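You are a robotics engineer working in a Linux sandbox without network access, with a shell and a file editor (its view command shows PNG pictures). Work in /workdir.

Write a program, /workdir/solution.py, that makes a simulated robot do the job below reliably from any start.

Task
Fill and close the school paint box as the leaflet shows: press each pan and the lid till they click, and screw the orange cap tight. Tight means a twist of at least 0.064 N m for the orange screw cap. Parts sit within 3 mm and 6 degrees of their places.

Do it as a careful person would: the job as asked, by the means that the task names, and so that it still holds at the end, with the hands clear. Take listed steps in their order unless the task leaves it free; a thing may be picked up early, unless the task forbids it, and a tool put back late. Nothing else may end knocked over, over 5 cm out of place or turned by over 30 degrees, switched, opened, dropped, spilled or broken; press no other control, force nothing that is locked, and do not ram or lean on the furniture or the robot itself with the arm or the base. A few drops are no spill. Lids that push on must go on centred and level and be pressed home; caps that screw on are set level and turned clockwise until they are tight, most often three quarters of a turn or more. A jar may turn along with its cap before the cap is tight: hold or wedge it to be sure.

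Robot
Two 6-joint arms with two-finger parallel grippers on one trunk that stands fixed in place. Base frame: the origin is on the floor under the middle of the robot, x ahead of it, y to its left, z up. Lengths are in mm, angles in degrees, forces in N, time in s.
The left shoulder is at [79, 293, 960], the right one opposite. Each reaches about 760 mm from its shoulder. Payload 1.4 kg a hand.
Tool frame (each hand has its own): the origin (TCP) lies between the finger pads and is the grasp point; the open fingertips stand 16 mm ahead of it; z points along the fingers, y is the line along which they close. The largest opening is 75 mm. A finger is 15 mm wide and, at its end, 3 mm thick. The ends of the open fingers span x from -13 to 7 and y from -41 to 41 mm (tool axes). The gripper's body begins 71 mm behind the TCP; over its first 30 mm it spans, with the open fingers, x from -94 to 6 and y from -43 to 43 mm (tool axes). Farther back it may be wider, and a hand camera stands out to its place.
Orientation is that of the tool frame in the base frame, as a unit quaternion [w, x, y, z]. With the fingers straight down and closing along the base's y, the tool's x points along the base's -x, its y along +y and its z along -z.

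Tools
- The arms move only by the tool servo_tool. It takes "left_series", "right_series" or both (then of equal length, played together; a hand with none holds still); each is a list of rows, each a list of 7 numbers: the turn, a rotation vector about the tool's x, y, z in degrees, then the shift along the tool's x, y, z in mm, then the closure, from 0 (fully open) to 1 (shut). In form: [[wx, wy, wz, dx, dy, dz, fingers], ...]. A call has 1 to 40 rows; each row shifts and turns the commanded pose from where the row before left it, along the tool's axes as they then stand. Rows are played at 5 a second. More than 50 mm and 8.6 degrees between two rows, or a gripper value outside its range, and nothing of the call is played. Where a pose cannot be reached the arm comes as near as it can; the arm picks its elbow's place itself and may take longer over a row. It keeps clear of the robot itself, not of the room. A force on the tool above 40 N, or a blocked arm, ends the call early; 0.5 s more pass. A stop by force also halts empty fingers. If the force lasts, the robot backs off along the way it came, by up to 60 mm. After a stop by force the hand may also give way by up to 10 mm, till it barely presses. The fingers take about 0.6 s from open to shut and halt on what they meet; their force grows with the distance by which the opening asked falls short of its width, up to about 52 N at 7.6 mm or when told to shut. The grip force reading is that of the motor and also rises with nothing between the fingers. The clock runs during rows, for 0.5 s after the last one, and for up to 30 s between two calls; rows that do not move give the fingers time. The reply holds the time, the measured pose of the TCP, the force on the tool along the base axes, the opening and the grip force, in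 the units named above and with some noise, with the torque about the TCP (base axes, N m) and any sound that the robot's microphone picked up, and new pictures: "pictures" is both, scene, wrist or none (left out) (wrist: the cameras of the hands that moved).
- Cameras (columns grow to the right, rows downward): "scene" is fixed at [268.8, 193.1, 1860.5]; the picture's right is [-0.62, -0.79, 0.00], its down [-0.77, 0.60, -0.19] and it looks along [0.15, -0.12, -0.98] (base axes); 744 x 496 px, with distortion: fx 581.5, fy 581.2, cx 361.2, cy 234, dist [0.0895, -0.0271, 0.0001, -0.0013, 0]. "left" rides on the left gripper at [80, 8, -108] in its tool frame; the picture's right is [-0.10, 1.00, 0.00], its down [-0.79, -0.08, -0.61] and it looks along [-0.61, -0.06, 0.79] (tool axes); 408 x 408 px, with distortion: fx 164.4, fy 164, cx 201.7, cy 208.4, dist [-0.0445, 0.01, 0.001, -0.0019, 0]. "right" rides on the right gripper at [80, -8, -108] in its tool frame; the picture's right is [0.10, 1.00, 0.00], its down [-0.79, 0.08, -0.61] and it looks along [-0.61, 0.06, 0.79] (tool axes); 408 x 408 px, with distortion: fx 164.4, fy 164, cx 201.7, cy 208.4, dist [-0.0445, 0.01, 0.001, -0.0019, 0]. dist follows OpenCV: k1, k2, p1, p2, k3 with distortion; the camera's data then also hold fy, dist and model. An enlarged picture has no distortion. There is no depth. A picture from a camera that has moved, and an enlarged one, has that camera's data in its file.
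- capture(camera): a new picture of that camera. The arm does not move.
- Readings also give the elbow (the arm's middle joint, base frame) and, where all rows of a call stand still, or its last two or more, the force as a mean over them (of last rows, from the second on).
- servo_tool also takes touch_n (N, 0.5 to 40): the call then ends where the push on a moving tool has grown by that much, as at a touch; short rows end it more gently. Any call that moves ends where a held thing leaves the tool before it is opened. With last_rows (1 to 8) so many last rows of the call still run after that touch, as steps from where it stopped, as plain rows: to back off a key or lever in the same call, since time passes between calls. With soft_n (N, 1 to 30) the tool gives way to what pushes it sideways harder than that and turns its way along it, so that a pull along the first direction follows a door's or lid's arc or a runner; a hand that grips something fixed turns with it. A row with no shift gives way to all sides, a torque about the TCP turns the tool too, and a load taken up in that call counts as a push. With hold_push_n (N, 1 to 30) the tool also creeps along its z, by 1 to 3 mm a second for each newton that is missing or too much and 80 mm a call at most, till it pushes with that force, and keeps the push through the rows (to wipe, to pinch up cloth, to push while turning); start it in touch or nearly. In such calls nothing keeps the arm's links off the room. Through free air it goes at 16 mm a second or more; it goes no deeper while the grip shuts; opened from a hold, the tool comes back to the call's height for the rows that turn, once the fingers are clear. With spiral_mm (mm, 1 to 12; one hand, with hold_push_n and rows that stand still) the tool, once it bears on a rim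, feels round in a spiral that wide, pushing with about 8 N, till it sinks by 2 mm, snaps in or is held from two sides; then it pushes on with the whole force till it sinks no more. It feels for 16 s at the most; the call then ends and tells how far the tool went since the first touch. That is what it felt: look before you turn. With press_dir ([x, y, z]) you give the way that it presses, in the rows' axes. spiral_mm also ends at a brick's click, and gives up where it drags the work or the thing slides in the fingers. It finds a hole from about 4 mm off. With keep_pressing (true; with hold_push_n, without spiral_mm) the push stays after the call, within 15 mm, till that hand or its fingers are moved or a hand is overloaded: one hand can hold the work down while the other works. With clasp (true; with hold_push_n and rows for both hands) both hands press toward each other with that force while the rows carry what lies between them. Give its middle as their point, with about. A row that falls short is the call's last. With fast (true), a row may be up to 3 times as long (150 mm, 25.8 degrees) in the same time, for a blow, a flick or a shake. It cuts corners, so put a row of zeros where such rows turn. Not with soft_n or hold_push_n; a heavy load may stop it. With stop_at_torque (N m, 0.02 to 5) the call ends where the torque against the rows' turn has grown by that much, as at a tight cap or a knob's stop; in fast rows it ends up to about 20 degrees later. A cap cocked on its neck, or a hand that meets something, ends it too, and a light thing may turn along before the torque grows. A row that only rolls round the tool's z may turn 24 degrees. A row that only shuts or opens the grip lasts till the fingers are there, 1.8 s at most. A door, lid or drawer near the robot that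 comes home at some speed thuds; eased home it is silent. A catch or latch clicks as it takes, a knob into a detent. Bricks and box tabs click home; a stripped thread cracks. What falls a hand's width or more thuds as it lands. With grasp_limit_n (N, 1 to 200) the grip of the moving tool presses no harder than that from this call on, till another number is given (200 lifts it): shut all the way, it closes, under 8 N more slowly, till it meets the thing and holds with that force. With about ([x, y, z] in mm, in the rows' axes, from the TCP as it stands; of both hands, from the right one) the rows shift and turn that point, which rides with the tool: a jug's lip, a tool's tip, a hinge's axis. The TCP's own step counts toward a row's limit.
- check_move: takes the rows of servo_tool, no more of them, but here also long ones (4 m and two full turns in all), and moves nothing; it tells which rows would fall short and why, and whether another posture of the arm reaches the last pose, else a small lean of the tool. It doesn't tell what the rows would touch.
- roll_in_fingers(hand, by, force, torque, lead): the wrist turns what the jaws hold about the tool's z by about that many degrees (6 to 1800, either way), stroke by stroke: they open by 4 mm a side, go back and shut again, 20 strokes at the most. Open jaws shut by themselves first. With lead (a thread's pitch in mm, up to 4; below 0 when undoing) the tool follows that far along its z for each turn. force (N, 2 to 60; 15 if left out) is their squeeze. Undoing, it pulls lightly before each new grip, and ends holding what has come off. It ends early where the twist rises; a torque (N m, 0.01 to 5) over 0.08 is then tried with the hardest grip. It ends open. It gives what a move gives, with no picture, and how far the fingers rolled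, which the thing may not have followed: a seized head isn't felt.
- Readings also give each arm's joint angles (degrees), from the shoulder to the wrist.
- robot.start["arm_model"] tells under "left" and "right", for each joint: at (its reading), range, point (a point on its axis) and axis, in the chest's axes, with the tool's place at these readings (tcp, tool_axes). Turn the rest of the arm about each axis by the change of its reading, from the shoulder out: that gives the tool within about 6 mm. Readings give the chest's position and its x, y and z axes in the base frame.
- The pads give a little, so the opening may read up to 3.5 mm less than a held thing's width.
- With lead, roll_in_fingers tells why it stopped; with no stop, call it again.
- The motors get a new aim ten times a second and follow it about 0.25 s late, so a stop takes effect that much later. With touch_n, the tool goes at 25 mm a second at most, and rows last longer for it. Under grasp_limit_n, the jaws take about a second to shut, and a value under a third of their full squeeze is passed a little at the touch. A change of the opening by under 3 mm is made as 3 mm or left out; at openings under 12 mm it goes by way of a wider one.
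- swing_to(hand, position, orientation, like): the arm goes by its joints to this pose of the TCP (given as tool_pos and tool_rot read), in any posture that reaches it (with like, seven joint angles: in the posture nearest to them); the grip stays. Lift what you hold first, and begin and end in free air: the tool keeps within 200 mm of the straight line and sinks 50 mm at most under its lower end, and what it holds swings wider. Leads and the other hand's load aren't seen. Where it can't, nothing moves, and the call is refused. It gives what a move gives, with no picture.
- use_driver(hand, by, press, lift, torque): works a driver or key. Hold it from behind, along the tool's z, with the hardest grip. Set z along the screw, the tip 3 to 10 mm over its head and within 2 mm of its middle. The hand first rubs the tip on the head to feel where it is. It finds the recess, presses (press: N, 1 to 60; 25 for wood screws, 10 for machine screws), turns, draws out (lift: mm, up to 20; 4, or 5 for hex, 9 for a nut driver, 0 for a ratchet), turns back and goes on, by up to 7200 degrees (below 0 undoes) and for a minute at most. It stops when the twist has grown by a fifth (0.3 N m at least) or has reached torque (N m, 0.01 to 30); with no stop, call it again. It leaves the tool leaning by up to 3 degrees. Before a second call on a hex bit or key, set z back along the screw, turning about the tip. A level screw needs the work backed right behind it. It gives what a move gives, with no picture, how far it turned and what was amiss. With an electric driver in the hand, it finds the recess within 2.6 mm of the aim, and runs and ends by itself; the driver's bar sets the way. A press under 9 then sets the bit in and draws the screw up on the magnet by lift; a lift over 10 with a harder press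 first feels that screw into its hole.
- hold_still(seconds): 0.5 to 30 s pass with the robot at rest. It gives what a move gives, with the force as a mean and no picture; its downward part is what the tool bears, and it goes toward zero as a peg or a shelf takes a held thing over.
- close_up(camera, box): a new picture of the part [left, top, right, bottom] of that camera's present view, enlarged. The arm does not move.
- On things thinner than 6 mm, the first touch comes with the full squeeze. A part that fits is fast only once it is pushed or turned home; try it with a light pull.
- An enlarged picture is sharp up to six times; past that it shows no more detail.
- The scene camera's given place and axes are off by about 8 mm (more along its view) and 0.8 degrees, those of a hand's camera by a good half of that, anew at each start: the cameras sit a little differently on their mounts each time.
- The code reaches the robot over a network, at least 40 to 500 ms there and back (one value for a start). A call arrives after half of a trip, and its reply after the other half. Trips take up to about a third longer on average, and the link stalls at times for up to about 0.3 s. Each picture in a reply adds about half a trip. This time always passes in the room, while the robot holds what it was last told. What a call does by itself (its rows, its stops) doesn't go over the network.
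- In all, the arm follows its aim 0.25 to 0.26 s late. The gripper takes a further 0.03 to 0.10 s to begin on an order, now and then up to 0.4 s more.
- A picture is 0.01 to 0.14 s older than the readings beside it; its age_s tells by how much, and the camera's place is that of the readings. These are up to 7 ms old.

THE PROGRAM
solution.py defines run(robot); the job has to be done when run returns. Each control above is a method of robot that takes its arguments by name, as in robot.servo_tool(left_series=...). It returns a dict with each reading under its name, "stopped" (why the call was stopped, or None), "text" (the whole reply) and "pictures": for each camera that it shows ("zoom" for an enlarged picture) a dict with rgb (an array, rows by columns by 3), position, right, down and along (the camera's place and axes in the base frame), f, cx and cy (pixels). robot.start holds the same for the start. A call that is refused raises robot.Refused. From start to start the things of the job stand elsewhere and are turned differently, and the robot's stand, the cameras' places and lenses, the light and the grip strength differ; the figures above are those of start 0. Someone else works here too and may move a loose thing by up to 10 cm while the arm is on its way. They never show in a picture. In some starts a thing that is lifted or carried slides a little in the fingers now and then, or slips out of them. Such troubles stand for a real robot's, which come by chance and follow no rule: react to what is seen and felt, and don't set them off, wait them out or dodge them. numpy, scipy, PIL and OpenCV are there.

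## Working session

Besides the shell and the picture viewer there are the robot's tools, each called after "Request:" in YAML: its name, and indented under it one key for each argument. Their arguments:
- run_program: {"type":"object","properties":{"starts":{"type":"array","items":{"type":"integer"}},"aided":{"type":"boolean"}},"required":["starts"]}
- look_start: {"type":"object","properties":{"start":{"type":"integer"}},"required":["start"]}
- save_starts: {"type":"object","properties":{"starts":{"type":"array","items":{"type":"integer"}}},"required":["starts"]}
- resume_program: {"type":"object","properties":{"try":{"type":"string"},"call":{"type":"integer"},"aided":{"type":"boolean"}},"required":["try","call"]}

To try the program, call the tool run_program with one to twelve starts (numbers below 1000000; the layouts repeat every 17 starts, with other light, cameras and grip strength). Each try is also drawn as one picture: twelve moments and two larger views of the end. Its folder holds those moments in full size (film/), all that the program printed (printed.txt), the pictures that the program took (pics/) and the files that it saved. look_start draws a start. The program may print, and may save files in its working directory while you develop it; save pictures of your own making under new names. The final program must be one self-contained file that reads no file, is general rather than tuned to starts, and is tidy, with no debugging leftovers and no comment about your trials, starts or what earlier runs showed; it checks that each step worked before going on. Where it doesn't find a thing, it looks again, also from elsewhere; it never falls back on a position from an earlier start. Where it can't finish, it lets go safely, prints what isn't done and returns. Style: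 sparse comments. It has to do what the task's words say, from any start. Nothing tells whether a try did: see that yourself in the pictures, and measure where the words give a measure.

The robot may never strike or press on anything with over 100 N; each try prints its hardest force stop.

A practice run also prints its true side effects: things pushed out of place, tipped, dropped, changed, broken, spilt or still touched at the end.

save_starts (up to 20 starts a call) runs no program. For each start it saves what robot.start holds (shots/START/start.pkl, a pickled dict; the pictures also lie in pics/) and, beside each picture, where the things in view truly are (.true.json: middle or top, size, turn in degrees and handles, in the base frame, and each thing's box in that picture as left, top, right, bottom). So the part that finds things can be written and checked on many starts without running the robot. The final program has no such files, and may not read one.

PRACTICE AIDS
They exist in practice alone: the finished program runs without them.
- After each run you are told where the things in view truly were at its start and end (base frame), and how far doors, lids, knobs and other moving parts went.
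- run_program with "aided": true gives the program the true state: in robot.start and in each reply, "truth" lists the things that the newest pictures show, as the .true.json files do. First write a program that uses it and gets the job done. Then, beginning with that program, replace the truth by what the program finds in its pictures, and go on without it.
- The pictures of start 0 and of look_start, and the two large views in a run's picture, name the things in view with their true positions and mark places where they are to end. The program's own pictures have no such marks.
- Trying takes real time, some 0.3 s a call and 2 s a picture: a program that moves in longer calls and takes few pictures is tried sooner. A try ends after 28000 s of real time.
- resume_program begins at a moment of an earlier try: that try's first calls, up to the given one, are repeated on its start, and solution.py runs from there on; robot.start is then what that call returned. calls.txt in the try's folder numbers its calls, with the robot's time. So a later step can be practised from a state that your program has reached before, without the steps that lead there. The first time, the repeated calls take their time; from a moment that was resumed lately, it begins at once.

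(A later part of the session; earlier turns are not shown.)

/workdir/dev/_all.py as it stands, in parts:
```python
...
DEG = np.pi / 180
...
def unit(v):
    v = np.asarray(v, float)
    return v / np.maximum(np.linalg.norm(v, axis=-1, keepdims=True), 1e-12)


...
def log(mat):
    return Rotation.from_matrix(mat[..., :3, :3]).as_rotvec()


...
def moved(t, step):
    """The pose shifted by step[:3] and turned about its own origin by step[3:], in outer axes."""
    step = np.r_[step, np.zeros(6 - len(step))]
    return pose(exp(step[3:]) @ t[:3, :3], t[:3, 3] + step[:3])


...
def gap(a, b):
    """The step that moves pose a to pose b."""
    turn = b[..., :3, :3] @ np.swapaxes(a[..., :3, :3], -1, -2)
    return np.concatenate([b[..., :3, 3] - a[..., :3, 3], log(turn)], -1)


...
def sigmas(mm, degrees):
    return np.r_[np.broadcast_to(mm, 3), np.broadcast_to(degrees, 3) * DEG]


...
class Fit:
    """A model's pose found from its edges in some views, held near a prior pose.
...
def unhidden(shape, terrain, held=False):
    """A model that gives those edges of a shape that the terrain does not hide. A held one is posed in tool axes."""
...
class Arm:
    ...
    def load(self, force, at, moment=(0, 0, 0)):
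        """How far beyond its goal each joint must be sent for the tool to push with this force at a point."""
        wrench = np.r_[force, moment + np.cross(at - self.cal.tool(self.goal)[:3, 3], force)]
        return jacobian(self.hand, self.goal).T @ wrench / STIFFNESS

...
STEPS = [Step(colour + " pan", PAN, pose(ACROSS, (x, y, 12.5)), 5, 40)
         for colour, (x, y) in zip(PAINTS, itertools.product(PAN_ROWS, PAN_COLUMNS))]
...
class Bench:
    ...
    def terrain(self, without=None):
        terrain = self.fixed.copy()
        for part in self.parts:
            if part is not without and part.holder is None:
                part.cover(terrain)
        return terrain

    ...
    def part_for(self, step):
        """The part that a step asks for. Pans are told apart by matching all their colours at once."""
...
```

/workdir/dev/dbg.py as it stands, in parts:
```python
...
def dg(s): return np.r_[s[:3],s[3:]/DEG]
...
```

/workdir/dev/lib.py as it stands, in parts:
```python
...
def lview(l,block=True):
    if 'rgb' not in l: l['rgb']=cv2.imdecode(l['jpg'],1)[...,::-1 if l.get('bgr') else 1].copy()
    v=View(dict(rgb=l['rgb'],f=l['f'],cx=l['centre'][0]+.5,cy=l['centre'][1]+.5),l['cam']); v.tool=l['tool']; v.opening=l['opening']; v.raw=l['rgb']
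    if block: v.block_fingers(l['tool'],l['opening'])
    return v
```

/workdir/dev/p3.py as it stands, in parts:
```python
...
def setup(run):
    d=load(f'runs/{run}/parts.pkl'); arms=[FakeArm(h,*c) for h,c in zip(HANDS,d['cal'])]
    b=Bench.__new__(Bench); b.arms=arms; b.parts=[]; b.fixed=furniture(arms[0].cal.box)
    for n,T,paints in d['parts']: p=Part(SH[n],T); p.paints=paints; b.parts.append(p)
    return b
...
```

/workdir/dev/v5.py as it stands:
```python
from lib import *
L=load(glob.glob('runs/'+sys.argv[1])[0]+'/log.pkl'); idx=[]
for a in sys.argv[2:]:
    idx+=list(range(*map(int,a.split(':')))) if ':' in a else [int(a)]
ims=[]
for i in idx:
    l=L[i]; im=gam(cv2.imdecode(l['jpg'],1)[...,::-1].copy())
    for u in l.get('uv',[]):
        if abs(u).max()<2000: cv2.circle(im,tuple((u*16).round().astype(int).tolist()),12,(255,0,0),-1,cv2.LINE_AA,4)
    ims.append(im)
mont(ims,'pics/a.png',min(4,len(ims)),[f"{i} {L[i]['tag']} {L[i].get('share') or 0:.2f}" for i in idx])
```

```bash
cd /workdir; cat src/20_view.py; cat src/10_geom.py | head -90
```

```text
# ---------------------------------------------------------------- pictures and edge fitting

class View:
    """An undistorted picture, the pose of its camera in a frame, and what is known to block the sight."""

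    def __init__(self, pic, cam):
        self.rgb = cv2.GaussianBlur(pic["rgb"].astype(np.float32), (0, 0), 0.8)
        self.f, self.centre = pic["f"], np.array([pic["cx"], pic["cy"]]) - 0.5
        self.cam, self.frame = cam, np.eye(4)
        self.clear = np.zeros(self.rgb.shape[:2], np.float32)
        self.clear[2:-2, 2:-2] = 1
        self.grain = max(0.4, 1.1 * float(np.median(abs(self.rgb[2::3, ::3] - self.rgb[:-2:3, ::3]))))

    def layers(self):
        vivid = np.clip(2 * (self.rgb[..., :2].max(-1) - self.rgb[..., 2]), 0, np.ptp(self.rgb, axis=-1))
        return np.dstack([self.rgb, vivid])

    @property
    def eye(self):
        return self.cam[:3, 3]

    def pixels(self, pts):
        local = (np.asarray(pts, float) - self.eye) @ self.cam[:3, :3]
        depth = np.maximum(local[..., 2], 1.0)
        return local[..., :2] / depth[..., None] * self.f + self.centre, depth

    def rays(self, uv):
        flat = (np.asarray(uv, float) - self.centre) / self.f
        return unit(np.concatenate([flat, np.ones_like(flat[..., :1])], -1) @ self.cam[:3, :3].T)

    def on_plane(self, uv, height):
        rays = self.rays(uv)
        return self.eye + rays * (height - self.eye[2]) / rays[..., 2:]

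    @staticmethod
    def sample(image, uv):
        grid = np.clip(uv, -9, 9999).astype(np.float32).reshape(len(uv), -1, 2)
        return cv2.remap(image, grid, None, cv2.INTER_LINEAR).reshape(uv.shape[:-1] + image.shape[2:])

    def block(self, pts, margin):
        """Marks the convex hull of the points as hiding what lies behind it."""
        uv, depth = self.pixels(pts)
        hull = cv2.convexHull(np.clip(uv, -5000, 5000).round().astype(np.int32))
        cv2.fillConvexPoly(self.clear, hull, 0)
        cv2.polylines(self.clear, [hull], True, 0, int(min(2 * margin * self.f / depth.mean(), 60)) + 1)

    def block_fingers(self, tool, opening, margin=1.0):
        for finger in apply(tool, finger_sections(opening)):
            for a, b in zip(finger, finger[1:]):
                self.block(np.r_[a, b], margin)
        self.block(apply(tool, corners((-100, -50, -120), (8, 50, -55))), margin)


class Edges:
    """Points on a model's edges, each with the edge's direction and the side that faces outward.

    sign tells what the inner side looks like: 1 brighter, -1 darker, 2 bluer, 3 more vivid, 0 just different.
    blur is how far (mm) the step may lie from the point.
    """

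    TINTS = np.array([[0, 0, 0, 0], [1, 1, 1, 0], [-4.5, 0.9, 3.3, 0], [0, 0, 0, 3], [-1, -1, -1, 0]]) / 3
    FIELDS = ("points", "along", "out", "sign", "blur")

    def __init__(self, points, along, out, sign=0, blur=0.12):
        self.points = np.asarray(points, float).reshape(-1, 3)
        self.along, self.out = (np.broadcast_to(v, self.points.shape) for v in (along, out))
        self.sign, self.blur = (np.broadcast_to(v, len(self.points)) for v in (sign, blur))

    def __len__(self):
        return len(self.points)

    def __getitem__(self, keep):
        return Edges(*(getattr(self, k)[keep] for k in self.FIELDS))

    def placed(self, t):
        return Edges(apply(t, self.points), self.along @ t[:3, :3].T, self.out @ t[:3, :3].T, self.sign, self.blur)

    @staticmethod
    def join(parts):
        return Edges(*(np.concatenate([getattr(p, k) for p in parts]) for k in Edges.FIELDS))

    @staticmethod
    def line(a, b, out, sign=0, step=3.0):
        a, b = np.asarray(a, float), np.asarray(b, float)
        n = max(1, round(float(norm(b - a)) / step))
        return Edges(a + np.outer((np.arange(n) + 0.5) / n, b - a), unit(b - a), out, sign)

    @staticmethod
    def rectangle(centre, size, sign=0, step=3.0, trim=1.0):
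        sides = [(s * d * size[i] / 2, e * (size[1 - i] / 2 - trim), s * d)
                 for i, (d, e) in enumerate(((X, Y), (Y, X))) for s in (-1, 1)]
        return Edges.join([Edges.line(centre + mid - half, centre + mid + half, out, sign, step)
                           for mid, half, out in sides])


def find_steps(view, edges, reach):
    """Looks across each edge for the best step in the picture, within reach (mm).

    Returns the edges in sight, their normals in the picture, the steps' pixels and their strength.
    """
    uv, depth = view.pixels(edges.points)
    keep = (view.sample(view.clear, uv) > 0.99) & (depth > 20) if len(edges) else np.zeros(0, bool)
    edges, uv, depth = edges[keep], uv[keep], depth[keep]
    if not len(edges):
        return edges, uv, uv, depth
    run = view.pixels(edges.points + 0.1 * edges.along)[0] - uv
    normal = unit(run) @ [[0, 1], [-1, 0]]
    normal *= np.sign(((view.pixels(edges.points + 0.1 * edges.out)[0] - uv) * normal).sum(1))[:, None]
    pitch = np.maximum(reach * view.f / depth, 2.5) / 12
    spots = uv[:, None] + (pitch[:, None] * np.arange(-12, 13))[..., None] * normal[:, None]
    half = np.maximum(pitch, 1.0)[:, None, None] * normal[:, None]
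    slope = sum(view.sample(view.layers, spots + k * run[:, None] - half) -
                view.sample(view.layers, spots + k * run[:, None] + half) for k in (-7, 0, 7)) / 3
    sign = edges.sign.astype(int)[:, None]
    strength = np.where(sign == 0, norm(slope[..., :3]) / 1.5, (slope * Edges.TINTS[sign]).sum(-1))
    strength *= np.minimum(view.sample(view.clear, spots - 2 * half), view.sample(view.clear, spots + 2 * half)) > 0.99
    peak = (strength[:, 1:-1] >= strength[:, :-2]) & (strength[:, 1:-1] > strength[:, 2:])
    best = np.argmax(peak * strength[:, 1:-1] * np.exp(-np.linspace(-1, 1, 23) ** 2), 1) + 1
    rows = np.arange(len(best))
    a, b, c = (strength[rows, best + k] for k in (-1, 0, 1))
    offset = best - 12 + np.clip(0.5 * (c - a) / np.maximum(2 * b - a - c, 1e-6), -0.5, 0.5)
    return edges, normal, uv + (offset * pitch)[:, None] * normal, np.maximum(b, 0) * peak[rows, best - 1]


class Fit:
    """A model's pose found from its edges in some views, held near a prior pose.

    model(view, pose) gives the edges in sight, in the model's own frame. Each view may be off
    sideways by about slack. info is the pictures' information matrix, support the number of edge
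    points that were found where the pose puts them, and share their part of all points in sight.
    """

    def __init__(self, model, views, start, spread, reaches, prior=None, slack=1e-3, shifts=None):
        self.pose, self.shifts = start, np.zeros((len(views), 2)) if shifts is None else shifts
        prior = start if prior is None else prior
        hold = np.eye(6 + self.shifts.size) / slack ** 2
        hold[:6, :6] = np.diag(spread ** -2.0) if np.ndim(spread) == 1 else np.linalg.inv(spread)
        for reach in reaches:
            found = [find_steps(v, model(v, self.pose).placed(self.seen_by(v, k)), reach) for k, v in enumerate(views)]
            local = [apply(inv(self.seen_by(v, k)), found[k][0].points) for k, v in enumerate(views)]
            trust = np.concatenate([f[3] ** 2 / (f[3] ** 2 + (3.5 * v.grain) ** 2) for f, v in zip(found, views)])
            for tolerance in (0.6 * reach, 0.3 * reach):
                parts = [self.linearise(v, k, local[k], found[k]) for k, v in enumerate(views)]
                miss, slopes, noise = (np.concatenate(x) for x in zip(*parts))
                weight = trust / (1 + (miss / np.maximum(tolerance, noise)) ** 2) ** 2 / noise ** 2 / 8
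                info = slopes.T * weight @ slopes
                pull = slopes.T @ (weight * miss) + hold @ np.r_[gap(self.pose, prior), -self.shifts.ravel()]
                step = np.linalg.solve(info + hold, pull)
                self.pose, self.shifts = moved(self.pose, step[:6]), self.shifts + step[6:].reshape(-1, 2)
        self.info, self.spread = info[:6, :6], np.linalg.inv(info + hold)[:6, :6]
        self.support = float((trust / (1 + ((miss - slopes @ step) / (2 * noise)) ** 4)).sum())
        self.count = len(trust)
        self.share, self.merit = self.support / max(self.count, 1), self.support - 0.4 * self.count

    def seen_by(self, view, k):
        return pose(self.pose[:3, :3], self.pose[:3, 3] + view.cam[:3, :2] @ self.shifts[k])

    def linearise(self, view, k, local, found):
        edges, normal, target, _ = found
        place = self.seen_by(view, k)
        points = apply(place, local)
        uv, depth = view.pixels(points)
        push = np.c_[normal, -((uv - view.centre) * normal).sum(1) / view.f] @ view.cam[:3, :3].T
        slopes = np.c_[push, np.cross(points - place[:3, 3], push), np.zeros((len(uv), self.shifts.size))]
        slopes[:, 6 + 2 * k:8 + 2 * k] = normal
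        scale = depth / view.f
        return ((target - uv) * normal).sum(1) * scale, slopes, np.hypot(edges.blur, 0.5 * scale)


# ---------------------------------------------------------------- geometry

def unit(v):
    v = np.asarray(v, float)
    return v / np.maximum(np.linalg.norm(v, axis=-1, keepdims=True), 1e-12)


def pose(rot=None, pos=(0, 0, 0)):
    rot, pos = np.eye(3) if rot is None else np.asarray(rot), np.asarray(pos, float)
    out = np.zeros(np.broadcast_shapes(rot.shape[:-2], pos.shape[:-1]) + (4, 4))
    out[..., :3, :3], out[..., :3, 3], out[..., 3, 3] = rot, pos, 1
    return out


def rot(axis, angle):
    """Rotation matrices about one axis, by angles in radians."""
    k = np.cross(np.eye(3), unit(axis))
    a = np.asarray(angle, float)[..., None, None]
    return np.eye(3) + np.sin(a) * k + (1 - np.cos(a)) * (k @ k)


def exp(vec):
    return cv2.Rodrigues(np.asarray(vec, float))[0]


def log(mat):
    return Rotation.from_matrix(mat[..., :3, :3]).as_rotvec()


def inv(t):
    r = np.swapaxes(t[..., :3, :3], -1, -2)
    return pose(r, -(r @ t[..., :3, 3:])[..., 0])


def apply(t, pts):
    return np.asarray(pts, float) @ np.swapaxes(t[..., :3, :3], -1, -2) + t[..., None, :3, 3]


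def moved(t, step):
    """The pose shifted by step[:3] and turned about its own origin by step[3:], in outer axes."""
    step = np.r_[step, np.zeros(6 - len(step))]
    return pose(exp(step[3:]) @ t[:3, :3], t[:3, 3] + step[:3])


def raised(t, height):
    return moved(t, height * Z)


def gap(a, b):
    """The step that moves pose a to pose b."""
    turn = b[..., :3, :3] @ np.swapaxes(a[..., :3, :3], -1, -2)
    return np.concatenate([b[..., :3, 3] - a[..., :3, 3], log(turn)], -1)


def norm(v):
    return np.linalg.norm(v, axis=-1)


def sigmas(mm, degrees):
    return np.r_[np.broadcast_to(mm, 3), np.broadcast_to(degrees, 3) * DEG]


def batches(items, size):
    return [items[first:first + size] for first in range(0, len(items), size)]


def corners(lo, hi):
    return np.array(list(itertools.product(*zip(lo, hi))), float)


# ---------------------------------------------------------------- arm kinematics

DOWN = np.diag([-1.0, 1.0, -1.0])
UPPER_ARM, FOREARM, ELBOW_BEND, WRIST = 264.0, np.hypot(245, 60), np.arctan2(60, 245), 74.0
FULL_STRETCH = UPPER_ARM + FOREARM + 1
TOOL_OFFSET = np.array([44.0, 0, 166.3])


def arm_root(hand):
    return np.array([60.0, 300.0 * SIDE[hand], 960.0])


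def facing(yaw, tilt):
    """Fingers down, then leaned forward by tilt and turned by yaw (degrees)."""
    return rot(Z, np.multiply(yaw, DEG)) @ rot(Y, np.multiply(tilt, -DEG)) @ DOWN


def chain(hand, q, give=0.0):
```

```bash
cd /workdir; for r in 173 179 171 184; do echo "#### $r"; awk '/===== dabber/,/===== lid/' runs/036_start$r/trace.txt | grep -v 'box [lr] \|slid' | cut -c1-150 | tail -32; done; cat dev/u4.py; cat dev/t1.py
```

```text
#### 173
[1758|398]    track find<take 0.99 50 [ 1.6  0.   0.7  1.  -0.5 -0.5] open 41.8
[1762|399]    track find<take 0.96 50 [ 0.6 -0.6  0.4  0.6 -0.3 -0.2] open 41.8
[1764|400]    track find<take 0.88 58 [ 0.2  0.   0.5  0.5 -0.2 -0. ] open 41.8
[1769|401]    hold take 0.82 35 1 [-0.3  0.1 -0.1 -0.1 -0.2  0.1] open 21.3
[1769|401]  taken 21.3 paint []
[1769|401]  bring put_down [-126. -194.   33.] tilt 8 up [0. 0. 1.]
[1776|402]    hold bring 0.82 35 2 [-0.  -0.   0.  -0.1 -0.  -0. ] open 21.3
[1781|402]   let_go 42.0 [ 0.  -0.1  1.9] [-11.   7.   3.] at [-125.  -194.    21.4] yaw -75 w 21.3
[1787|402] plan right at [-125.  -193.2    9. ] w 26.0 tilt 7 cost 1.8 g [ 1.5  0.  17. ] askew 0 margin 33
[1789|403]    track find<take 0.99 50 [-0.1  1.6  0.  -0.1  0.6  0.3] open 38.4
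[1792|404]    track find<take 0.99 50 [-0.4 -0.  -0.1 -0.   0.4 -0. ] open 38.4
[1795|405]    track find<take 0.9 58 [ 0.1 -0.5  0.   0.   0.1 -0.1] open 38.4
[1799|406]    hold take 0.86 35 1 [ 0.8  0.2  0.2 -0.1  0.3  0.2] open 21.3
[1799|406]  taken 21.3 paint []
[1799|406]  bring insert [ -9. -88.  42.] tilt 7 up [0. 0. 1.]
[1802|407]    hold bring 0.89 35 2 [ 0.   0.  -0.1 -0.   0.   0. ] open 21.3
[1808|409]    hold offset 0.94 35 3 [ 0. -0. -0. -0. -0.  0.] open 21.3
[1808|410]   offset line_up [ 0.5 -1.  -0.2  0.1 -0.  -0. ] F [-0.6  0.2  1.3]
[1812|411]    hold offset 0.89 35 4 [ 0.  -0.  -0.1  0.   0.1  0. ] open 21.3
[1812|412]   offset line_up [ 1.4 -0.7  2.   0.  -0.2 -0.1] F [-0.8 -0.5  0.5]
[1816|413]    hold offset 0.92 35 4 [ 0. -0. -0.  0. -0.  0.] open 21.3
[1816|414]   offset line_up [ 0.6 -0.6  0.5 -0.  -0.1 -0.1] F [ 1.4 -0.4  0.3]
[1819|415]    hold offset 0.83 27 4 [-0.  -0.   0.   0.1  0.6  0. ] open 21.3
[1819|416]   offset feel_in [-0.3  0.1 -1.9 -0.8  0.3 -0.1] F [-3.3 -0.6  2.1]
[1819|416]   let_go 36.0 [-3.3 -0.6  2.1] [-4.  2. -3.] at [ -9.3 -90.1  30.5] yaw -89 w 21.3
[1826|418]    seat dabber 1 0.95 28 [ 0.4 -0.5  1.2  0.1  0.3 -0.5]
[1826|418]  inserted dabber True [0. 0. 0. 0. 0. 0.]
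[1829|420]    seat cap 1 0.99 50 [-0.3 -0.1 -0.6 -0.  -0.1  0. ]
[1838|422]    seat brush 1 0.9 94 [ 0.7 -0.   0.1 -0.1 -0.  -0. ]
[1850|424]    seat eraser 1 0.96 34 [ 0.5 -0.6  0.3  0.   0.  -0.3]
[1852|426]    seat dabber 1 0.86 29 [ 0.7 -0.2  0.6  0.2  0.2 -0.4]
[1852|426] ===== lid cpu 82 [206, 194]
#### 179
[1538|362] ===== dabber cpu 72 [197, 194]
[1538|362] plan left at [-142.   400.1    9.1] w 36.0 tilt 7 cost 5.2 g [ 0.   1.5 15.5] askew 0 margin 45
[1544|363]    track find<take 0.89 62 [ 0.3  0.1  0.1 -0.1  0.2 -0. ] open 49.6
[1549|364]    track find<take 0.92 62 [-0.1 -0.6  0.3  0.1  0.2 -0.2] open 49.6
[1555|365]    track find<take 0.9 62 [-0.2  0.9  0.4 -0.   0.   0. ] open 49.6
[1558|366]    track find<take 0.91 62 [-0.5  0.4  0.2  0.1  0.1  0.1] open 49.6
[1562|367]    hold take 0.11 46 1 [-0.1  0.1 -0.   0.  -0.   0.1] open 29.6
[1562|367]  taken 29.6 paint []
[1562|367]  bring put_down [-108.   10.   33.] tilt 7 up [0. 0. 1.]
[1567|368]    hold bring 0.12 46 2 [-0.1 -0.  -0.  -0.   0.1 -0. ] open 29.6
[1572|368]   let_go 52.0 [-0.7 -0.6  2.6] [ 2. -2. -1.] at [-109.1    9.4   24.7] yaw 15 w 29.6
[1579|368] plan right at [-107.9    9.9    9. ] w 26.0 tilt 0 cost 1.4 g [  0.   -0.  -16.5] askew 0 margin 21
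[1589|369]    track find<take 0.91 58 [ 1.2 -0.5  0.6 -0.  -0.1 -0.6] open 39.7
[1594|370]    track find<take 0.91 58 [ 0.1  0.1  0.5 -0.1 -0.2  0. ] open 39.7
[1599|371]    track find<take 0.91 58 [-0.7  0.7  0.4  0.  -0.   0.2] open 39.7
[1604|372]    track find<take 0.9 58 [-0.5  0.3  0.8 -0.1 -0.1  0.1] open 39.7
[1609|373]    hold take 0.77 42 1 [ 1.  -0.1  2.7  0.  -6.4  0.1] open 20.3
[1609|373]  taken 20.3 paint []
[1609|373]  bring insert [ -9. -88.  42.] tilt 7 up [ 0.  0. -1.]
[1616|374]    hold bring 0.78 42 2 [ 0.1 -0.  -0.   0.  -0.2 -0. ] open 20.3
[1622|376]    hold offset 0.68 42 3 [ 0.  -0.  -0.   0.  -0.4  0. ] open 20.3
[1622|377]   offset line_up [-0.4 -0.1 -1.1  0.7 -0.1  0.2] F [-1.4  0.1  0.4]
[1625|378]    hold offset 0.85 32 4 [-0.2 -0.   0.2  0.   0.2  0. ] open 20.3
[1625|379]   offset feel_in [ 0.4  0.7 -0.2  0.5 -0.1  0.3] F [-2.9 -1.7  1.7]
[1625|379]   let_go 36.0 [-2.9 -1.7  1.7] [-1. -3. -3.] at [ -8.9 -92.2  33.6] yaw -90 w 20.3
[1632|381]    seat dabber 1 0.89 40 [-0.8 -0.5  1.8  0.  -0.3  0. ]
[1632|381]  inserted dabber True [0. 0. 0. 0. 0. 0.]
[1635|383]    seat cap 1 0.91 40 [ 0.1  0.  -0.9  0.3  0.   0. ]
[1645|385]    seat brush 1 0.98 94 [ 0.2  0.   0.2 -0.3 -0.   0.5]
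[1656|387]    seat eraser 1 0.96 34 [-0.5 -0.2  0.4  0.   0.2  0.2]
[1658|389]    seat dabber 1 0.82 30 [-0.4 -0.6  0.2  0.2 -0.1 -0.6]
[1658|389] ===== lid cpu 77 [200, 195]
#### 171
[1738|472]   offset feel_in [ 1.1  0.5 -6.5 -0.   2.  -0. ] F [ 0.9 -2.2  4.9]
[1741|473]    hold insert 0.69 42 4 [-0.   0.  -0.   0.   0.1 -0. ] open 27.4
[1741|473] **  inserted dabber False [-117.5  517.2   -9.2  -27.3   24.4   94.6]
[1741|473]  bring put_down [-120.  -38.   33.] tilt 23 up [0. 0. 1.]
[1744|474]    hold bring 0.72 42 4 [-0.  0. -0.  0.  0. -0.] open 27.4
[1747|474]   let_go 52.0 [-1.3  0.4  2.8] [ 6. 10.  1.] at [-124.3  -40.3   31.2] yaw -15 w 27.4
[1752|474] plan left at [-119.2  -40.1    9. ] w 36.0 tilt 15 cost 2.0 g [ 0.   3.  16.7] askew 0 margin 52
[1754|475]    track find<take 0.86 62 [ 4.8 -1.5 -0.   0.1  1.1  0.6] open 51.7
[1757|476]    track find<take 0.89 62 [-0.2 -0.3  0.1 -0.   0.2 -0.1] open 51.7
[1758|477]    track find<take 0.9 62 [ 0.2  0.2  0.3 -0.  -0.1  0.1] open 51.7
[1762|478]    hold take 0.83 44 1 [ 0.2 -0.   0.3 -0.1 -0.1  0. ] open 29.3
[1762|478]  taken 29.3 paint []
[1762|478]  bring insert [ -9. -88.  42.] tilt 15 up [0. 0. 1.]
[1765|479]    hold bring 0.54 44 2 [-0.1 -0.   0.1 -0.  -0.1 -0. ] open 29.3
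[1770|481]    hold offset 0.83 44 3 [-0.1 -0.1  0.1 -0.1 -0.6 -0. ] open 29.3
[1770|482]   offset line_up [ 0.8  0.3  0.5 -0.1  0.5 -0.2] F [-2.6  0.9 -0.2]
[1772|483]    hold offset 0.85 45 4 [-0.1  0.   0.2  0.1 -0.6  0. ] open 29.3
[1772|484]   offset line_up [ 0.5 -0.9  0.8 -0.   0.8 -0.1] F [ 0.8 -0.4  1. ]
[1776|485]    hold offset 0.85 45 4 [-0.  -0.   0.  -0.  -0.3 -0. ] open 29.3
[1776|486]   offset line_up [ 0.2 -1.2  0.1 -0.2  0.6 -0.1] F [ 0.7 -0.6  0.4]
[1778|487]    hold offset 0.87 45 4 [-0.  -0.   0.  -0.  -0.2 -0. ] open 29.3
[1778|488]   offset line_up [ 0.1 -0.8  0.2  0.2  0.2  0. ] F [ 1.4 -0.5  1. ]
[1784|489]    hold offset 0.9 31 4 [ 0.   0.  -0.1  0.   0.1  0. ] open 29.3
[1784|490]   offset feel_in [-1.1 -0.2  0.3  0.4  0.3 -0. ] F [ 6.7 -4.7  1.8]
[1784|490]   let_go 46.0 [ 6.7 -4.7  1.8] [-2.  8.  5.] at [-10.9 -87.8  30. ] yaw 0 w 29.3
[1790|492]    seat dabber 1 0.96 36 [-0.4 -0.4  0.4 -0.1  0.   0.1]
[1790|492]  inserted dabber True [0. 0. 0. 0. 0. 0.]
[1792|494]    seat cap 1 0.99 50 [ 0.2 -0.  -0.7 -0.   0.9 -0. ]
[1796|496]    seat brush 1 0.92 94 [ 0.6 -0.1  0.2 -0.1 -0.   0.3]
[1799|498]    seat eraser 1 0.99 40 [ 0.7 -0.4  0.2  0.   0.2  0. ]
[1800|500]    seat dabber 1 0.99 40 [-0.8  0.   0.3  0.  -0.1  0.2]
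[1800|500] ===== lid cpu 78 [209, 199]
#### 184
[1819|445]    hold take 0.87 33 1 [ 0.7 -0.   0.6 -0.1 -0.2  0.1] open 21.0
[1819|445]  taken 21.0 paint []
[1819|445]  bring put_down [-126.  -68.   33.] tilt 22 up [0. 0. 1.]
[1824|446]    hold bring 0.88 33 2 [-0.1 -0.   0.1 -0.1 -0.2  0.1] open 21.0
[1828|446]   let_go 42.0 [-1.5  0.7  2.1] [ 0.  8. -1.] at [-131.4  -64.5   22.5] yaw -45 w 21.0
[1834|446] plan right at [-128.2  -68.1    9. ] w 36.0 tilt 22 cost 2.7 g [ 0.   4.4 17.7] askew 0 margin 58
[1844|447]    track find<take 0.89 62 [-1.   2.4 -0.1 -0.3  0.5  0. ] open 50.0
[1847|448]    track find<take 0.85 62 [-0.2  1.2  0.3 -0.1 -0.   0. ] open 50.0
[1852|449]    track find<take 0.83 62 [ 0.3 -0.9  0.5  0.4 -0.2  0.1] open 50.0
[1857|450]    track find<take 0.83 62 [ 0.2 -1.1  0.6  0.   0.1 -0. ] open 50.0
[1861|451]    hold take 0.61 45 1 [ 0.5 -0.5  0.5 -0.3  0.3  0.3] open 27.0
[1861|451]  taken 27.0 paint []
[1861|451]  bring insert [ -9. -88.  42.] tilt 23 up [0. 0. 1.]
[1864|452]    hold bring 0.45 46 2 [-0.  -0.2  0.1 -0.2 -0.1  0.1] open 27.0
[1869|454]    hold offset 0.69 44 3 [ 0.  -0.1  0.  -0.2  0.1  0.2] open 27.0
[1869|455]   offset line_up [-0.1  0.8  0.1  0.  -0.2  0.2] F [-1.3 -0.1  0.4]
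[1872|456]    hold offset 0.71 44 4 [ 0.  -0.   0.  -0.1 -0.   0.1] open 27.0
[1872|457]   offset line_up [ 0.8  1.2  3.1  0.  -0.3  0.3] F [-1.6 -1.3  0.1]
[1876|458]    hold offset 0.7 45 4 [ 0.  -0.   0.   0.  -0.  -0.1] open 27.0
[1876|459]   offset line_up [-0.3  0.6 -1.3 -0.  -0.1  0.3] F [ 1.7  0.8 -0.1]
[1879|460]    hold offset 0.71 44 4 [ 0.  0. -0. -0. -0.  0.] open 27.0
[1879|461]   offset line_up [ 1.1  1.5  4.   0.1 -0.2 -0.1] F [2.  0.3 0.2]
[1884|462]    hold offset 0.63 33 4 [-0.  -0.   0.   0.  -0.1 -0.1] open 27.0
[1884|463]   offset feel_in [-1.4 -0.1 -2.4 -0.1  0.4 -0.2] F [-1.3  0.   0.5]
[1884|463]   let_go 46.0 [-1.3  0.   0.5] [ 2.  5. -5.] at [-12.4 -87.   34. ] yaw 1 w 27.0
[1890|465]    seat dabber 1 0.99 36 [-0.1  0.3  0.3 -0.   0.1 -0.2]
[1890|465]  inserted dabber True [0. 0. 0. 0. 0. 0.]
[1893|467]    seat cap 1 0.99 50 [ 0.1 -0.1 -0.6 -0.1  0.6 -0. ]
[1902|469]    seat brush 1 0.98 94 [-0.1 -0.4  0.5 -0.5  0.   0. ]
[1910|471]    seat eraser 1 0.98 42 [-0.5 -0.4 -0.1  0.  -0.3 -0.1]
[1912|473]    seat dabber 1 0.99 42 [-0.9  0.5  0.2 -0.  -0.1 -0.2]
[1912|473] ===== lid cpu 77 [209, 198]
import sys,pickle,glob,numpy as np
for r in sys.argv[1:]:
    L=pickle.load(open(r+'/log.pkl','rb')); T={}
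    for i,v in enumerate(L):
        for t in v['truth'] or []: T[t['name']]=(t,i)
    pans=[t for n,(t,i) in T.items() if 'pan' in n]
    c=np.mean([t['centre'] for t in pans],0)-(14,26,12.5)
    o=[]
    for n,g in (('well',(39,-88,16.5)),('brush',(-50,28,16.4)),('eraser',(-51,-88,11.4)),('dabber',(-9,-88,13))):
        for k,(t,i) in T.items():
            if n in k: o.append(f"{n} {(np.array(t['centre'])-c-g).round().astype(int)} y{t['yaw']:.0f} t{t.get('tilt')} @{len(L)-i}")
    print(r[-8:],'pan z',sorted({t['centre'][2] for t in pans}),max(t.get('tilt',0) for t in pans),'|',' | '.join(o),[k for k in T if 'lid' in k or 'cap' in k])
from lib import *
np.set_printoptions(precision=0,suppress=True)
for run in sys.argv[3:]:
    L=load(f'runs/{run}/log.pkl'); last=None; print(run)
    for i,l in enumerate(L):
        for t in l.get('truth') or []:
            if sys.argv[1] in t['name'] and l['time']>float(sys.argv[2]):
                k=np.array(t['centre'])
                if last is None or norm(k-last)>float(os.environ.get("TH",1.5)): print(' ',i,round(l['time']),l['tag'],k,t['yaw'],t.get('tilt')); last=k
```

```bash
cd /workdir; python dev/v6.py 036_start173 415 418; cp pics/a.png pics/b.png; python dev/v5.py 036_start179 373 374 376 378 379 380 381 389; cat dev/v6.py
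```

```text
from lib import *
L=load(glob.glob('runs/'+sys.argv[1])[0]+'/log.pkl'); ims=[]
idx=list(map(int,sys.argv[2:]))
for i in idx:
    l=L[i]; im=gam(cv2.imdecode(l['jpg'],1)[...,::-1].copy()); im=cv2.resize(im,None,fx=2,fy=2,interpolation=cv2.INTER_CUBIC)
    for u in l.get('uv',[])[::2]:
        if abs(u).max()<2000: cv2.circle(im,tuple(((u*2+.5)*16).round().astype(int).tolist()),16,(255,0,0),-1,cv2.LINE_AA,4)
    ims.append(im)
Image.fromarray(np.vstack([np.hstack(r+[0*r[0]]*(2-len(r))) for r in batches(ims,2)])).save('pics/a.png')
```

View /workdir/pics/b.png

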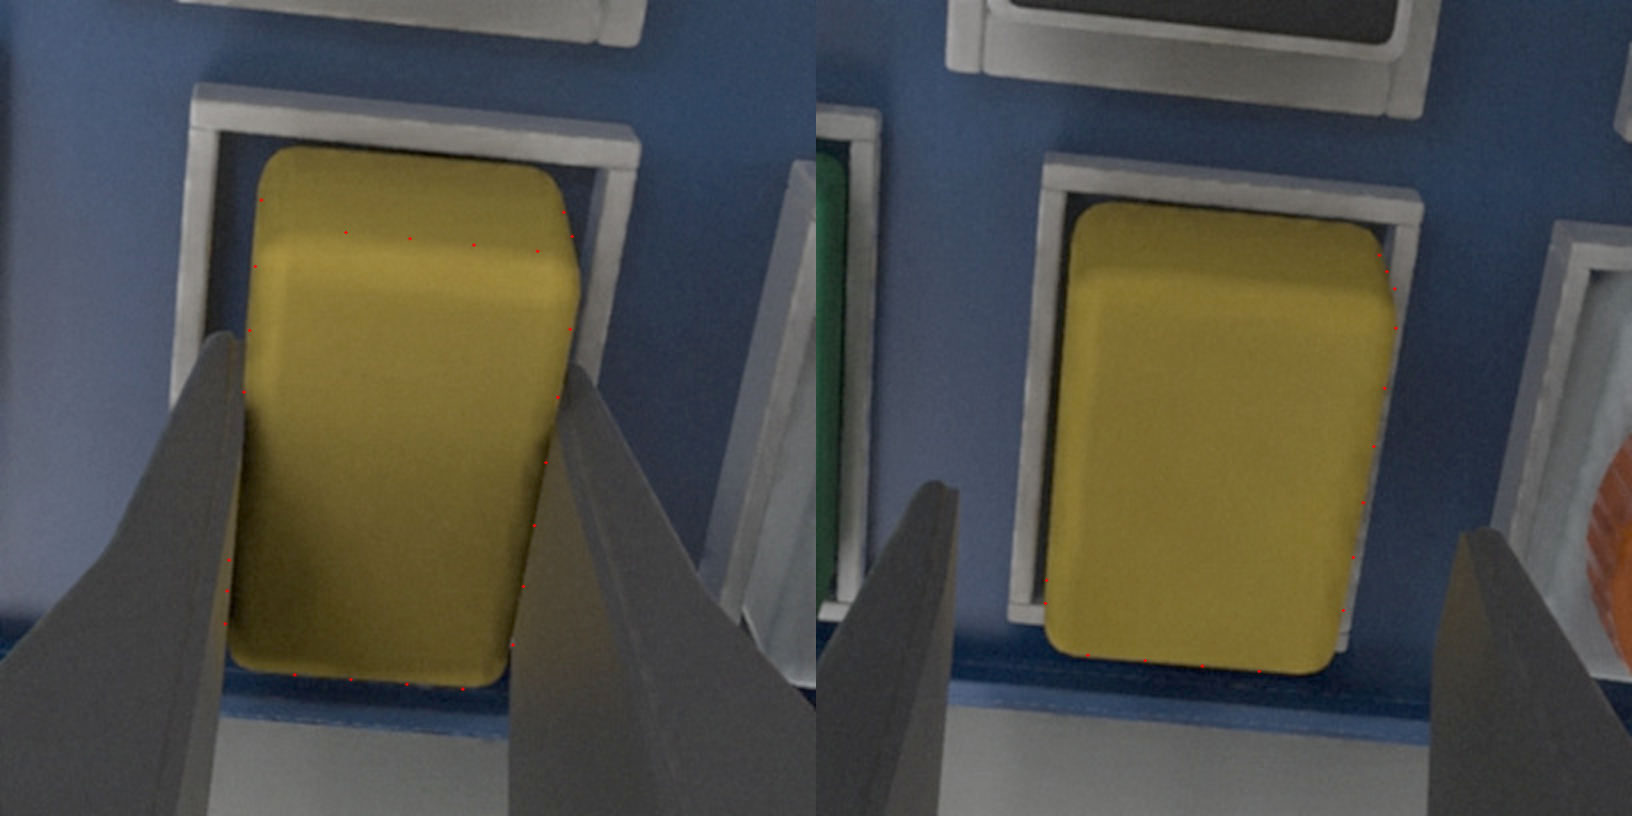

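View /workdir/pics/a.png

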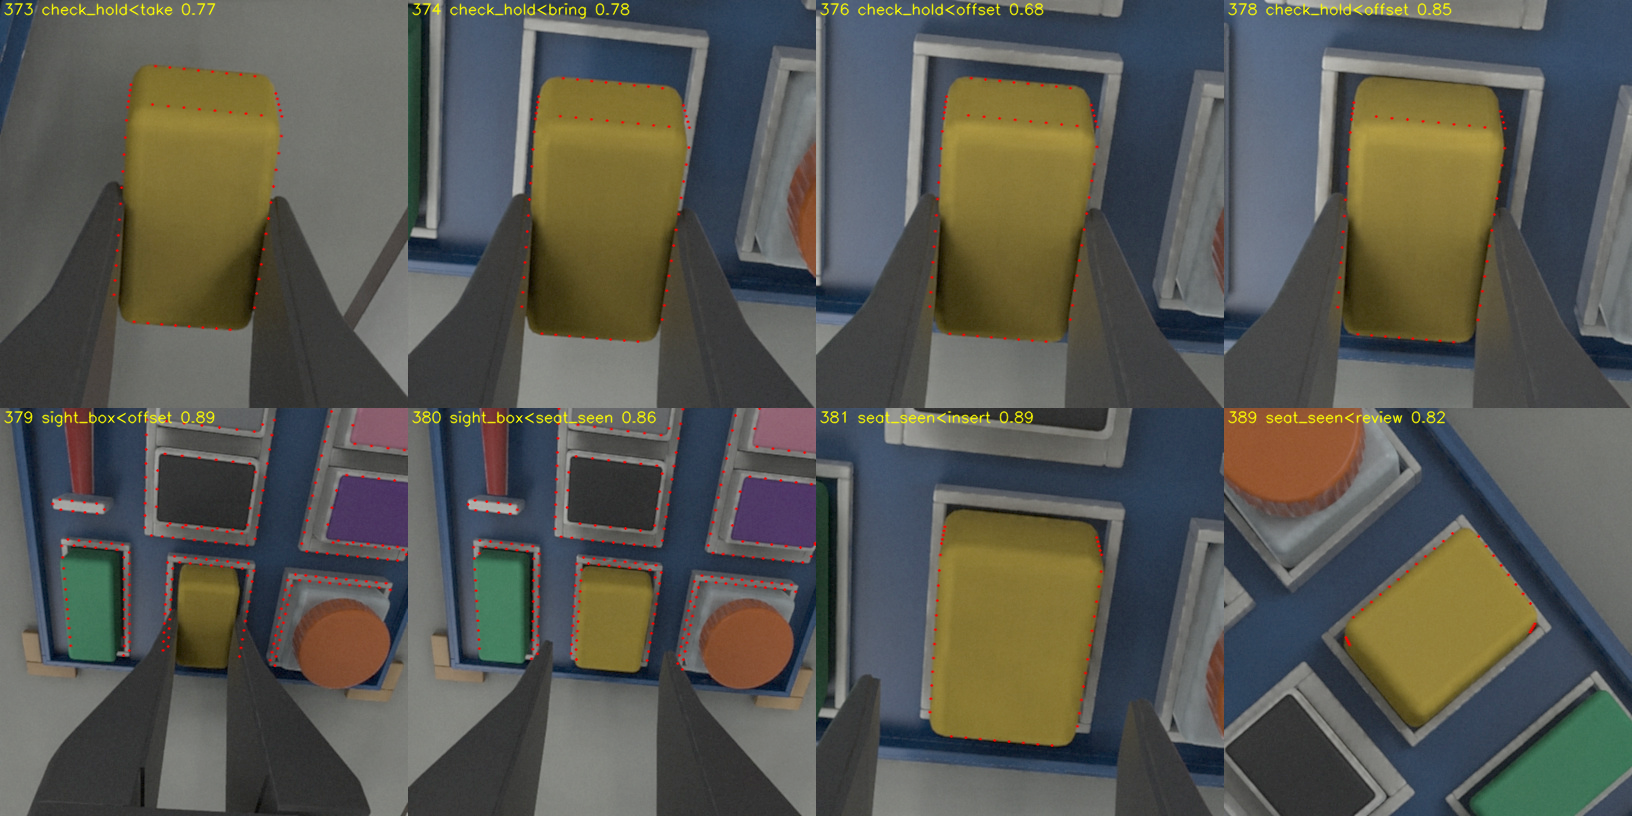

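```bash
cd /workdir; python dev/u4.py runs/036* runs/031* runs/030* 2>&1 | sed 's/pan z//' | cut -c1-200; TH=0.5 python dev/t1.py dabber 1790 036_start173;  TH=0.5 python dev/t1.py dabber 1600 036_start179
```

```text
start170  [764.0] 0 | well [0 0 0] y0 t0 @1 | brush [-3  1  0] y-90 t15 @1 | eraser [0 1 0] y90 t0 @1 | dabber [0 1 0] y90 t180 @1 []
start171  [764.0] 0 | well [0 0 0] y178 t0 @1 | brush [-3 -1  0] y-90 t15 @1 | eraser [1 0 0] y90 t0 @1 | dabber [-1  1  0] y90 t0 @1 []
start172  [763.0, 764.0] 0 | well [0 0 0] y178 t0 @1 | brush [-3 -1  0] y-90 t15 @1 | eraser [ 0 -1  0] y89 t0 @1 | dabber [ 1 -1  1] y90 t0 @1 []
start173  [764.0] 0 | well [0 0 0] y-2 t0 @1 | brush [-3 -2  0] y-90 t15 @1 | eraser [ 0 -1  0] y90 t0 @1 | dabber [0 0 2] y91 t8 @1 []
start176  [764.0] 0 | well [1 0 0] y178 t0 @1 | brush [-3  0  0] y-89 t15 @1 | eraser [ 0 -1  0] y-90 t0 @1 | dabber [1 1 0] y-90 t0 @1 []
start177  [747.0, 751.0, 759.0] 90 | well [-147  599   -3] y-166 t25 @1 | brush [ 43 587   3] y-90 t10 @1 | eraser [-16 833   3] y-128 t0 @1 | dabber [ 83 607   3] y-117 t0 @1 []
start179  [764.0] 0 | well [0 0 0] y178 t0 @1 | brush [-3  1  0] y-89 t15 @1 | eraser [0 0 0] y90 t0 @1 | dabber [-1  0  2] y90 t8 @1 []
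start181  [764.0] 0 | well [1 0 0] y-1 t0 @1 | brush [-2 -1  0] y-90 t15 @1 | eraser [ 0 -1  0] y-90 t0 @1 | dabber [ 1 -1  0] y-90 t0 @1 []
start182  [763.0, 764.0] 0 | well [0 0 0] y-92 t0 @1 | brush [-3 -1  0] y-90 t15 @1 | eraser [-1 -1  0] y90 t0 @1 | dabber [ 1 -1  1] y-90 t0 @1 []
start183  [764.0] 0 | well [0 0 0] y88 t0 @1 | brush [-3 -1  0] y-90 t15 @1 | eraser [-1  0  0] y90 t0 @1 | dabber [1 0 0] y90 t0 @1 []
start184  [764.0] 0 | well [0 0 0] y179 t0 @1 | brush [-3  0  0] y-90 t15 @1 | eraser [ 0 -2  0] y-90 t0 @1 | dabber [0 0 0] y90 t0 @1 []
start185  [764.0] 0 | well [-1  0  0] y88 t0 @1 | brush [-4  0  0] y-90 t15 @1 | eraser [-1  0  0] y-90 t0 @1 | dabber [-1 -1  0] y90 t0 @1 []
start116  [764.0] 0 | well [0 0 0] y-180 t0 @1 | brush [-3 -2  0] y-90 t15 @1 | eraser [-1 -1  0] y-90 t0 @1 | dabber [-2 -1  0] y90 t0 @1 []
_start69  [764.0] 0 | well [0 0 0] y-178 t0 @1 | brush [-3  0  0] y-90 t15 @1 | eraser [0 0 0] y90 t0 @1 | dabber [0 0 0] y90 t0 @1 []
_start70  [764.0] 0 | well [-19  10  13] y48 t109 @1 | brush [-26 251  -4] y-90 t15 @1 | eraser [-102  405   -4] y86 t0 @1 | dabber [-69 494  -4] y114 t0 @1 []
_start71  [764.0] 0 | well [ 1 -1  0] y180 t0 @1 | brush [-4 -2  0] y-90 t15 @1 | eraser [ 0 -1  0] y90 t0 @1 | dabber [-1 -1  0] y-90 t0 @1 []
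_start72  [764.0] 0 | well [1 0 0] y-179 t0 @1 | brush [-3  0  0] y-90 t15 @1 | eraser [0 1 0] y90 t0 @1 | dabber [0 1 0] y90 t0 @1 []
_start73  [763.0, 764.0] 0 | well [ 0 -1  0] y-180 t0 @1 | brush [-2  0  0] y-90 t15 @1 | eraser [0 0 0] y-90 t0 @1 | dabber [-1  0  1] y-90 t0 @1 []
_start74  [764.0] 0 | well [0 0 0] y-89 t0 @1 | brush [-3 -1  0] y-89 t15 @1 | eraser [ 0 -1  0] y-90 t0 @1 | dabber [ 1 -1  0] y-90 t0 @1 []
_start76  [764.0] 0 | well [0 0 0] y-178 t0 @1 | brush [-4 -1  0] y-90 t15 @1 | eraser [-1 -1  0] y90 t0 @1 | dabber [1 0 0] y-90 t0 @1 []
_start78  [764.0] 0 | well [-1  1  0] y-180 t0 @1 | brush [-3  0  0] y-90 t15 @1 | eraser [0 1 0] y90 t0 @1 | dabber [-1  0  0] y90 t0 @1 []
_start84  [764.0] 0 | well [1 0 0] y92 t0 @1 | brush [-3  0  0] y-90 t15 @1 | eraser [0 0 0] y-90 t0 @1 | dabber [1 0 0] y-90 t0 @1 []
_start89  [764.0] 0 | well [1 0 0] y-180 t0 @1 | brush [-3 -2  0] y-90 t15 @1 | eraser [0 0 0] y90 t0 @1 | dabber [ 0 -1  0] y90 t0 @1 []
_start96  [764.0] 0 | well [0 0 0] y-1 t0 @1 | brush [-3  0  0] y-91 t15 @1 | eraser [0 0 0] y-90 t0 @1 | dabber [ 0 -1  0] y-89 t0 @1 []
_start68  [764.0] 0 | well [-1  0  0] y0 t0 @1 | brush [-3 -1  0] y-90 t15 @1 | eraser [ 0 -1  0] y89 t0 @1 | dabber [-1  1  0] y90 t180 @1 []
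Traceback (most recent call last):
  File "/workdir/dev/u4.py", line 3, in <module>
    L=pickle.load(open(r+'/log.pkl','rb')); T={}
                  ~~~~^^^^^^^^^^^^^^^^^^^
FileNotFoundError: [Errno 2] No such file or directory: 'runs/030_start69/log.pkl'
036_start173
  404 1792 find<take [ 451. -203.  761.] 105.0 0
  406 1799 check_hold<take [ 450. -202.  787.] 105.0 2
  407 1802 check_hold<bring [566. -98. 795.] 90.0 2
  409 1808 check_hold<offset [567. -97. 774.] 90.0 2
  411 1812 check_hold<offset [566. -97. 772.] 90.0 2
  413 1816 check_hold<offset [567. -97. 773.] 90.0 2
  415 1819 check_hold<offset [568. -98. 768.] 91.0 8
  417 1826 sight_box<seat_seen [568. -98. 767.] 91.0 8
036_start179
  372 1604 find<take [419.   0. 761.] -75.0 0
  373 1609 check_hold<take [420.  -2. 788.] -74.0 1
  374 1616 check_hold<bring [516. -96. 799.] 91.0 7
  376 1622 check_hold<offset [517. -97. 777.] 91.0 8
  378 1625 check_hold<offset [517. -98. 768.] 91.0 8
  380 1632 sight_box<seat_seen [516. -99. 767.] 90.0 8
```

```bash
cd /workdir; cat > dev/d1.py <<'E'
from p3 import *
name=sys.argv[1]
for r in sys.argv[2:]:
    if not os.path.exists(r+'/log.pkl'): continue
    L=load(r+'/log.pkl'); b=setup(r.split('/')[-1]); st=[s for s in STEPS if s.name==name][0]
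    for s in STEPS[:-1]:
        p=b.part_for(s); p.pose,p.home=s.goal,True
        if s is st: part=p
    ter=b.terrain(part)
    idx=[i for i,l in enumerate(L) if l.get('shape')==name and 'seat_seen' in l['tag']]
    if len(idx)<2 or 'review' not in L[idx[-1]]['tag']: continue
    idx=idx[-2:]; views=[lview(L[i]) for i in idx]
    place=L[idx[0]]['start']
    def model(view,T):
        e=unhidden(st.shape,ter)(view,place); return e[e.sign!=0]
    out=f"{r[-8:]} sights {[unit(place[:3,3]-v.eye).round(2).tolist() for v in views]} "
    for vs in ([views[0]],[views[1]],views):
        fits=[Fit(model,vs,moved(place,(0,0,z,a*DEG,0,0)),sigmas((1,1,1.5),(5,5,2)),(3,2,1.5,1,.7),place) for z,a in ((0,0),(2.3,8),(2.3,-8))]
        f=max(fits,key=lambda f:f.merit)
        out+=f"\n      {f.share:.2f} {dg(gap(place,f.pose))}" if vs is views else ''
    print(out.replace('\n',''))
E
python dev/d1.py dabber runs/036* runs/031*
```

```text
start170 sights [[0.82, -0.07, -0.57], [0.47, 0.51, -0.72]]       0.96 [-0.8  0.9  0.8  0.1 -0.7  0.2]
start171 sights [[0.63, -0.05, -0.78], [0.01, -0.31, -0.95]]       0.88 [-0.7 -0.3  0.6  0.3 -0.8  0.3]
start172 sights [[0.82, 0.06, -0.57], [0.7, 0.01, -0.71]]       0.76 [ 1.1 -0.3  0.2  0.7  2.7  0.7]
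start173 sights [[0.08, -0.34, -0.94], [0.13, -0.15, -0.98]]       0.84 [ 0.4 -0.2  1.6 -0.7  1.3 -0.7]
start176 sights [[0.83, -0.04, -0.55], [-0.01, 0.42, -0.91]]       0.96 [1.1 1.1 0.9 0.4 0.3 0.1]
start179 sights [[0.05, -0.35, -0.94], [0.13, -0.12, -0.99]]       0.90 [-0.8 -0.1  2.7  2.5 -0.8  0. ]
start181 sights [[0.88, -0.06, -0.47], [0.6, -0.36, -0.72]]       0.92 [ 0.7 -1.1  1.  -0.1  0.3 -0.3]
start182 sights [[0.02, -0.01, -1.0], [0.47, -0.46, -0.75]]       0.98 [ 1.  -0.5  1.1 -0.4  0.2  0. ]
start183 sights [[0.04, -0.35, -0.93], [0.09, 0.26, -0.96]]       0.97 [ 0.9  0.7  1.2 -0.4 -0.3 -0.1]
start184 sights [[0.68, 0.06, -0.73], [0.03, 0.17, -0.99]]       0.97 [-0.8  0.3  0.7 -0.2 -1.3 -0.3]
start185 sights [[0.73, -0.05, -0.68], [0.01, 0.16, -0.99]]       0.95 [-0.1 -0.8  0.9  0.  -1.8 -0.4]
start116 sights [[0.73, 0.04, -0.69], [-0.0, 0.16, -0.99]]       0.83 [-0.7 -0.9  0.6 -0.  -2.5  0.2]
_start69 sights [[0.65, -0.07, -0.76], [0.01, -0.31, -0.95]]       0.90 [ 0.3  0.3  0.8 -0.4  1.3 -0.2]
_start71 sights [[0.05, -0.37, -0.93], [0.13, -0.11, -0.99]]       0.78 [-1.1  0.1  0.5 -3.3  0.2 -0.1]
_start72 sights [[0.58, 0.08, -0.81], [0.04, 0.16, -0.99]]       0.95 [-0.5  0.8  0.7 -0.1 -0.7 -0.3]
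_start73 sights [[0.46, -0.09, -0.88], [-0.02, -0.2, -0.98]]       0.89 [-0.4  0.3  1.6 -0.1 -2.7  0.2]
_start74 sights [[0.81, -0.02, -0.58], [0.03, 0.19, -0.98]]       0.96 [ 0.8 -0.9  0.5  0.3 -1.2 -0. ]
_start76 sights [[-0.04, -0.84, -0.53], [0.02, 0.16, -0.99]]       0.90 [ 1.   1.   0.6 -2.4 -0.4 -0.3]
_start78 sights [[-0.05, -0.74, -0.67], [0.13, 0.13, -0.98]]       0.96 [-0.4 -0.   0.9 -1.5 -0.3 -0.3]
_start84 sights [[0.59, -0.1, -0.81], [-0.07, 0.15, -0.99]]       0.97 [ 0.2  1.1  0.8  0.2 -0.5  0.1]
_start89 sights [[0.58, 0.06, -0.81], [0.02, 0.16, -0.99]]       0.97 [ 0.1 -0.1  0.6  0.1 -0.4 -0.2]
_start96 sights [[0.84, 0.1, -0.54], [0.59, -0.36, -0.72]]       0.96 [ 0.2 -0.7  1.  -0.3  0.4  0.8]
```

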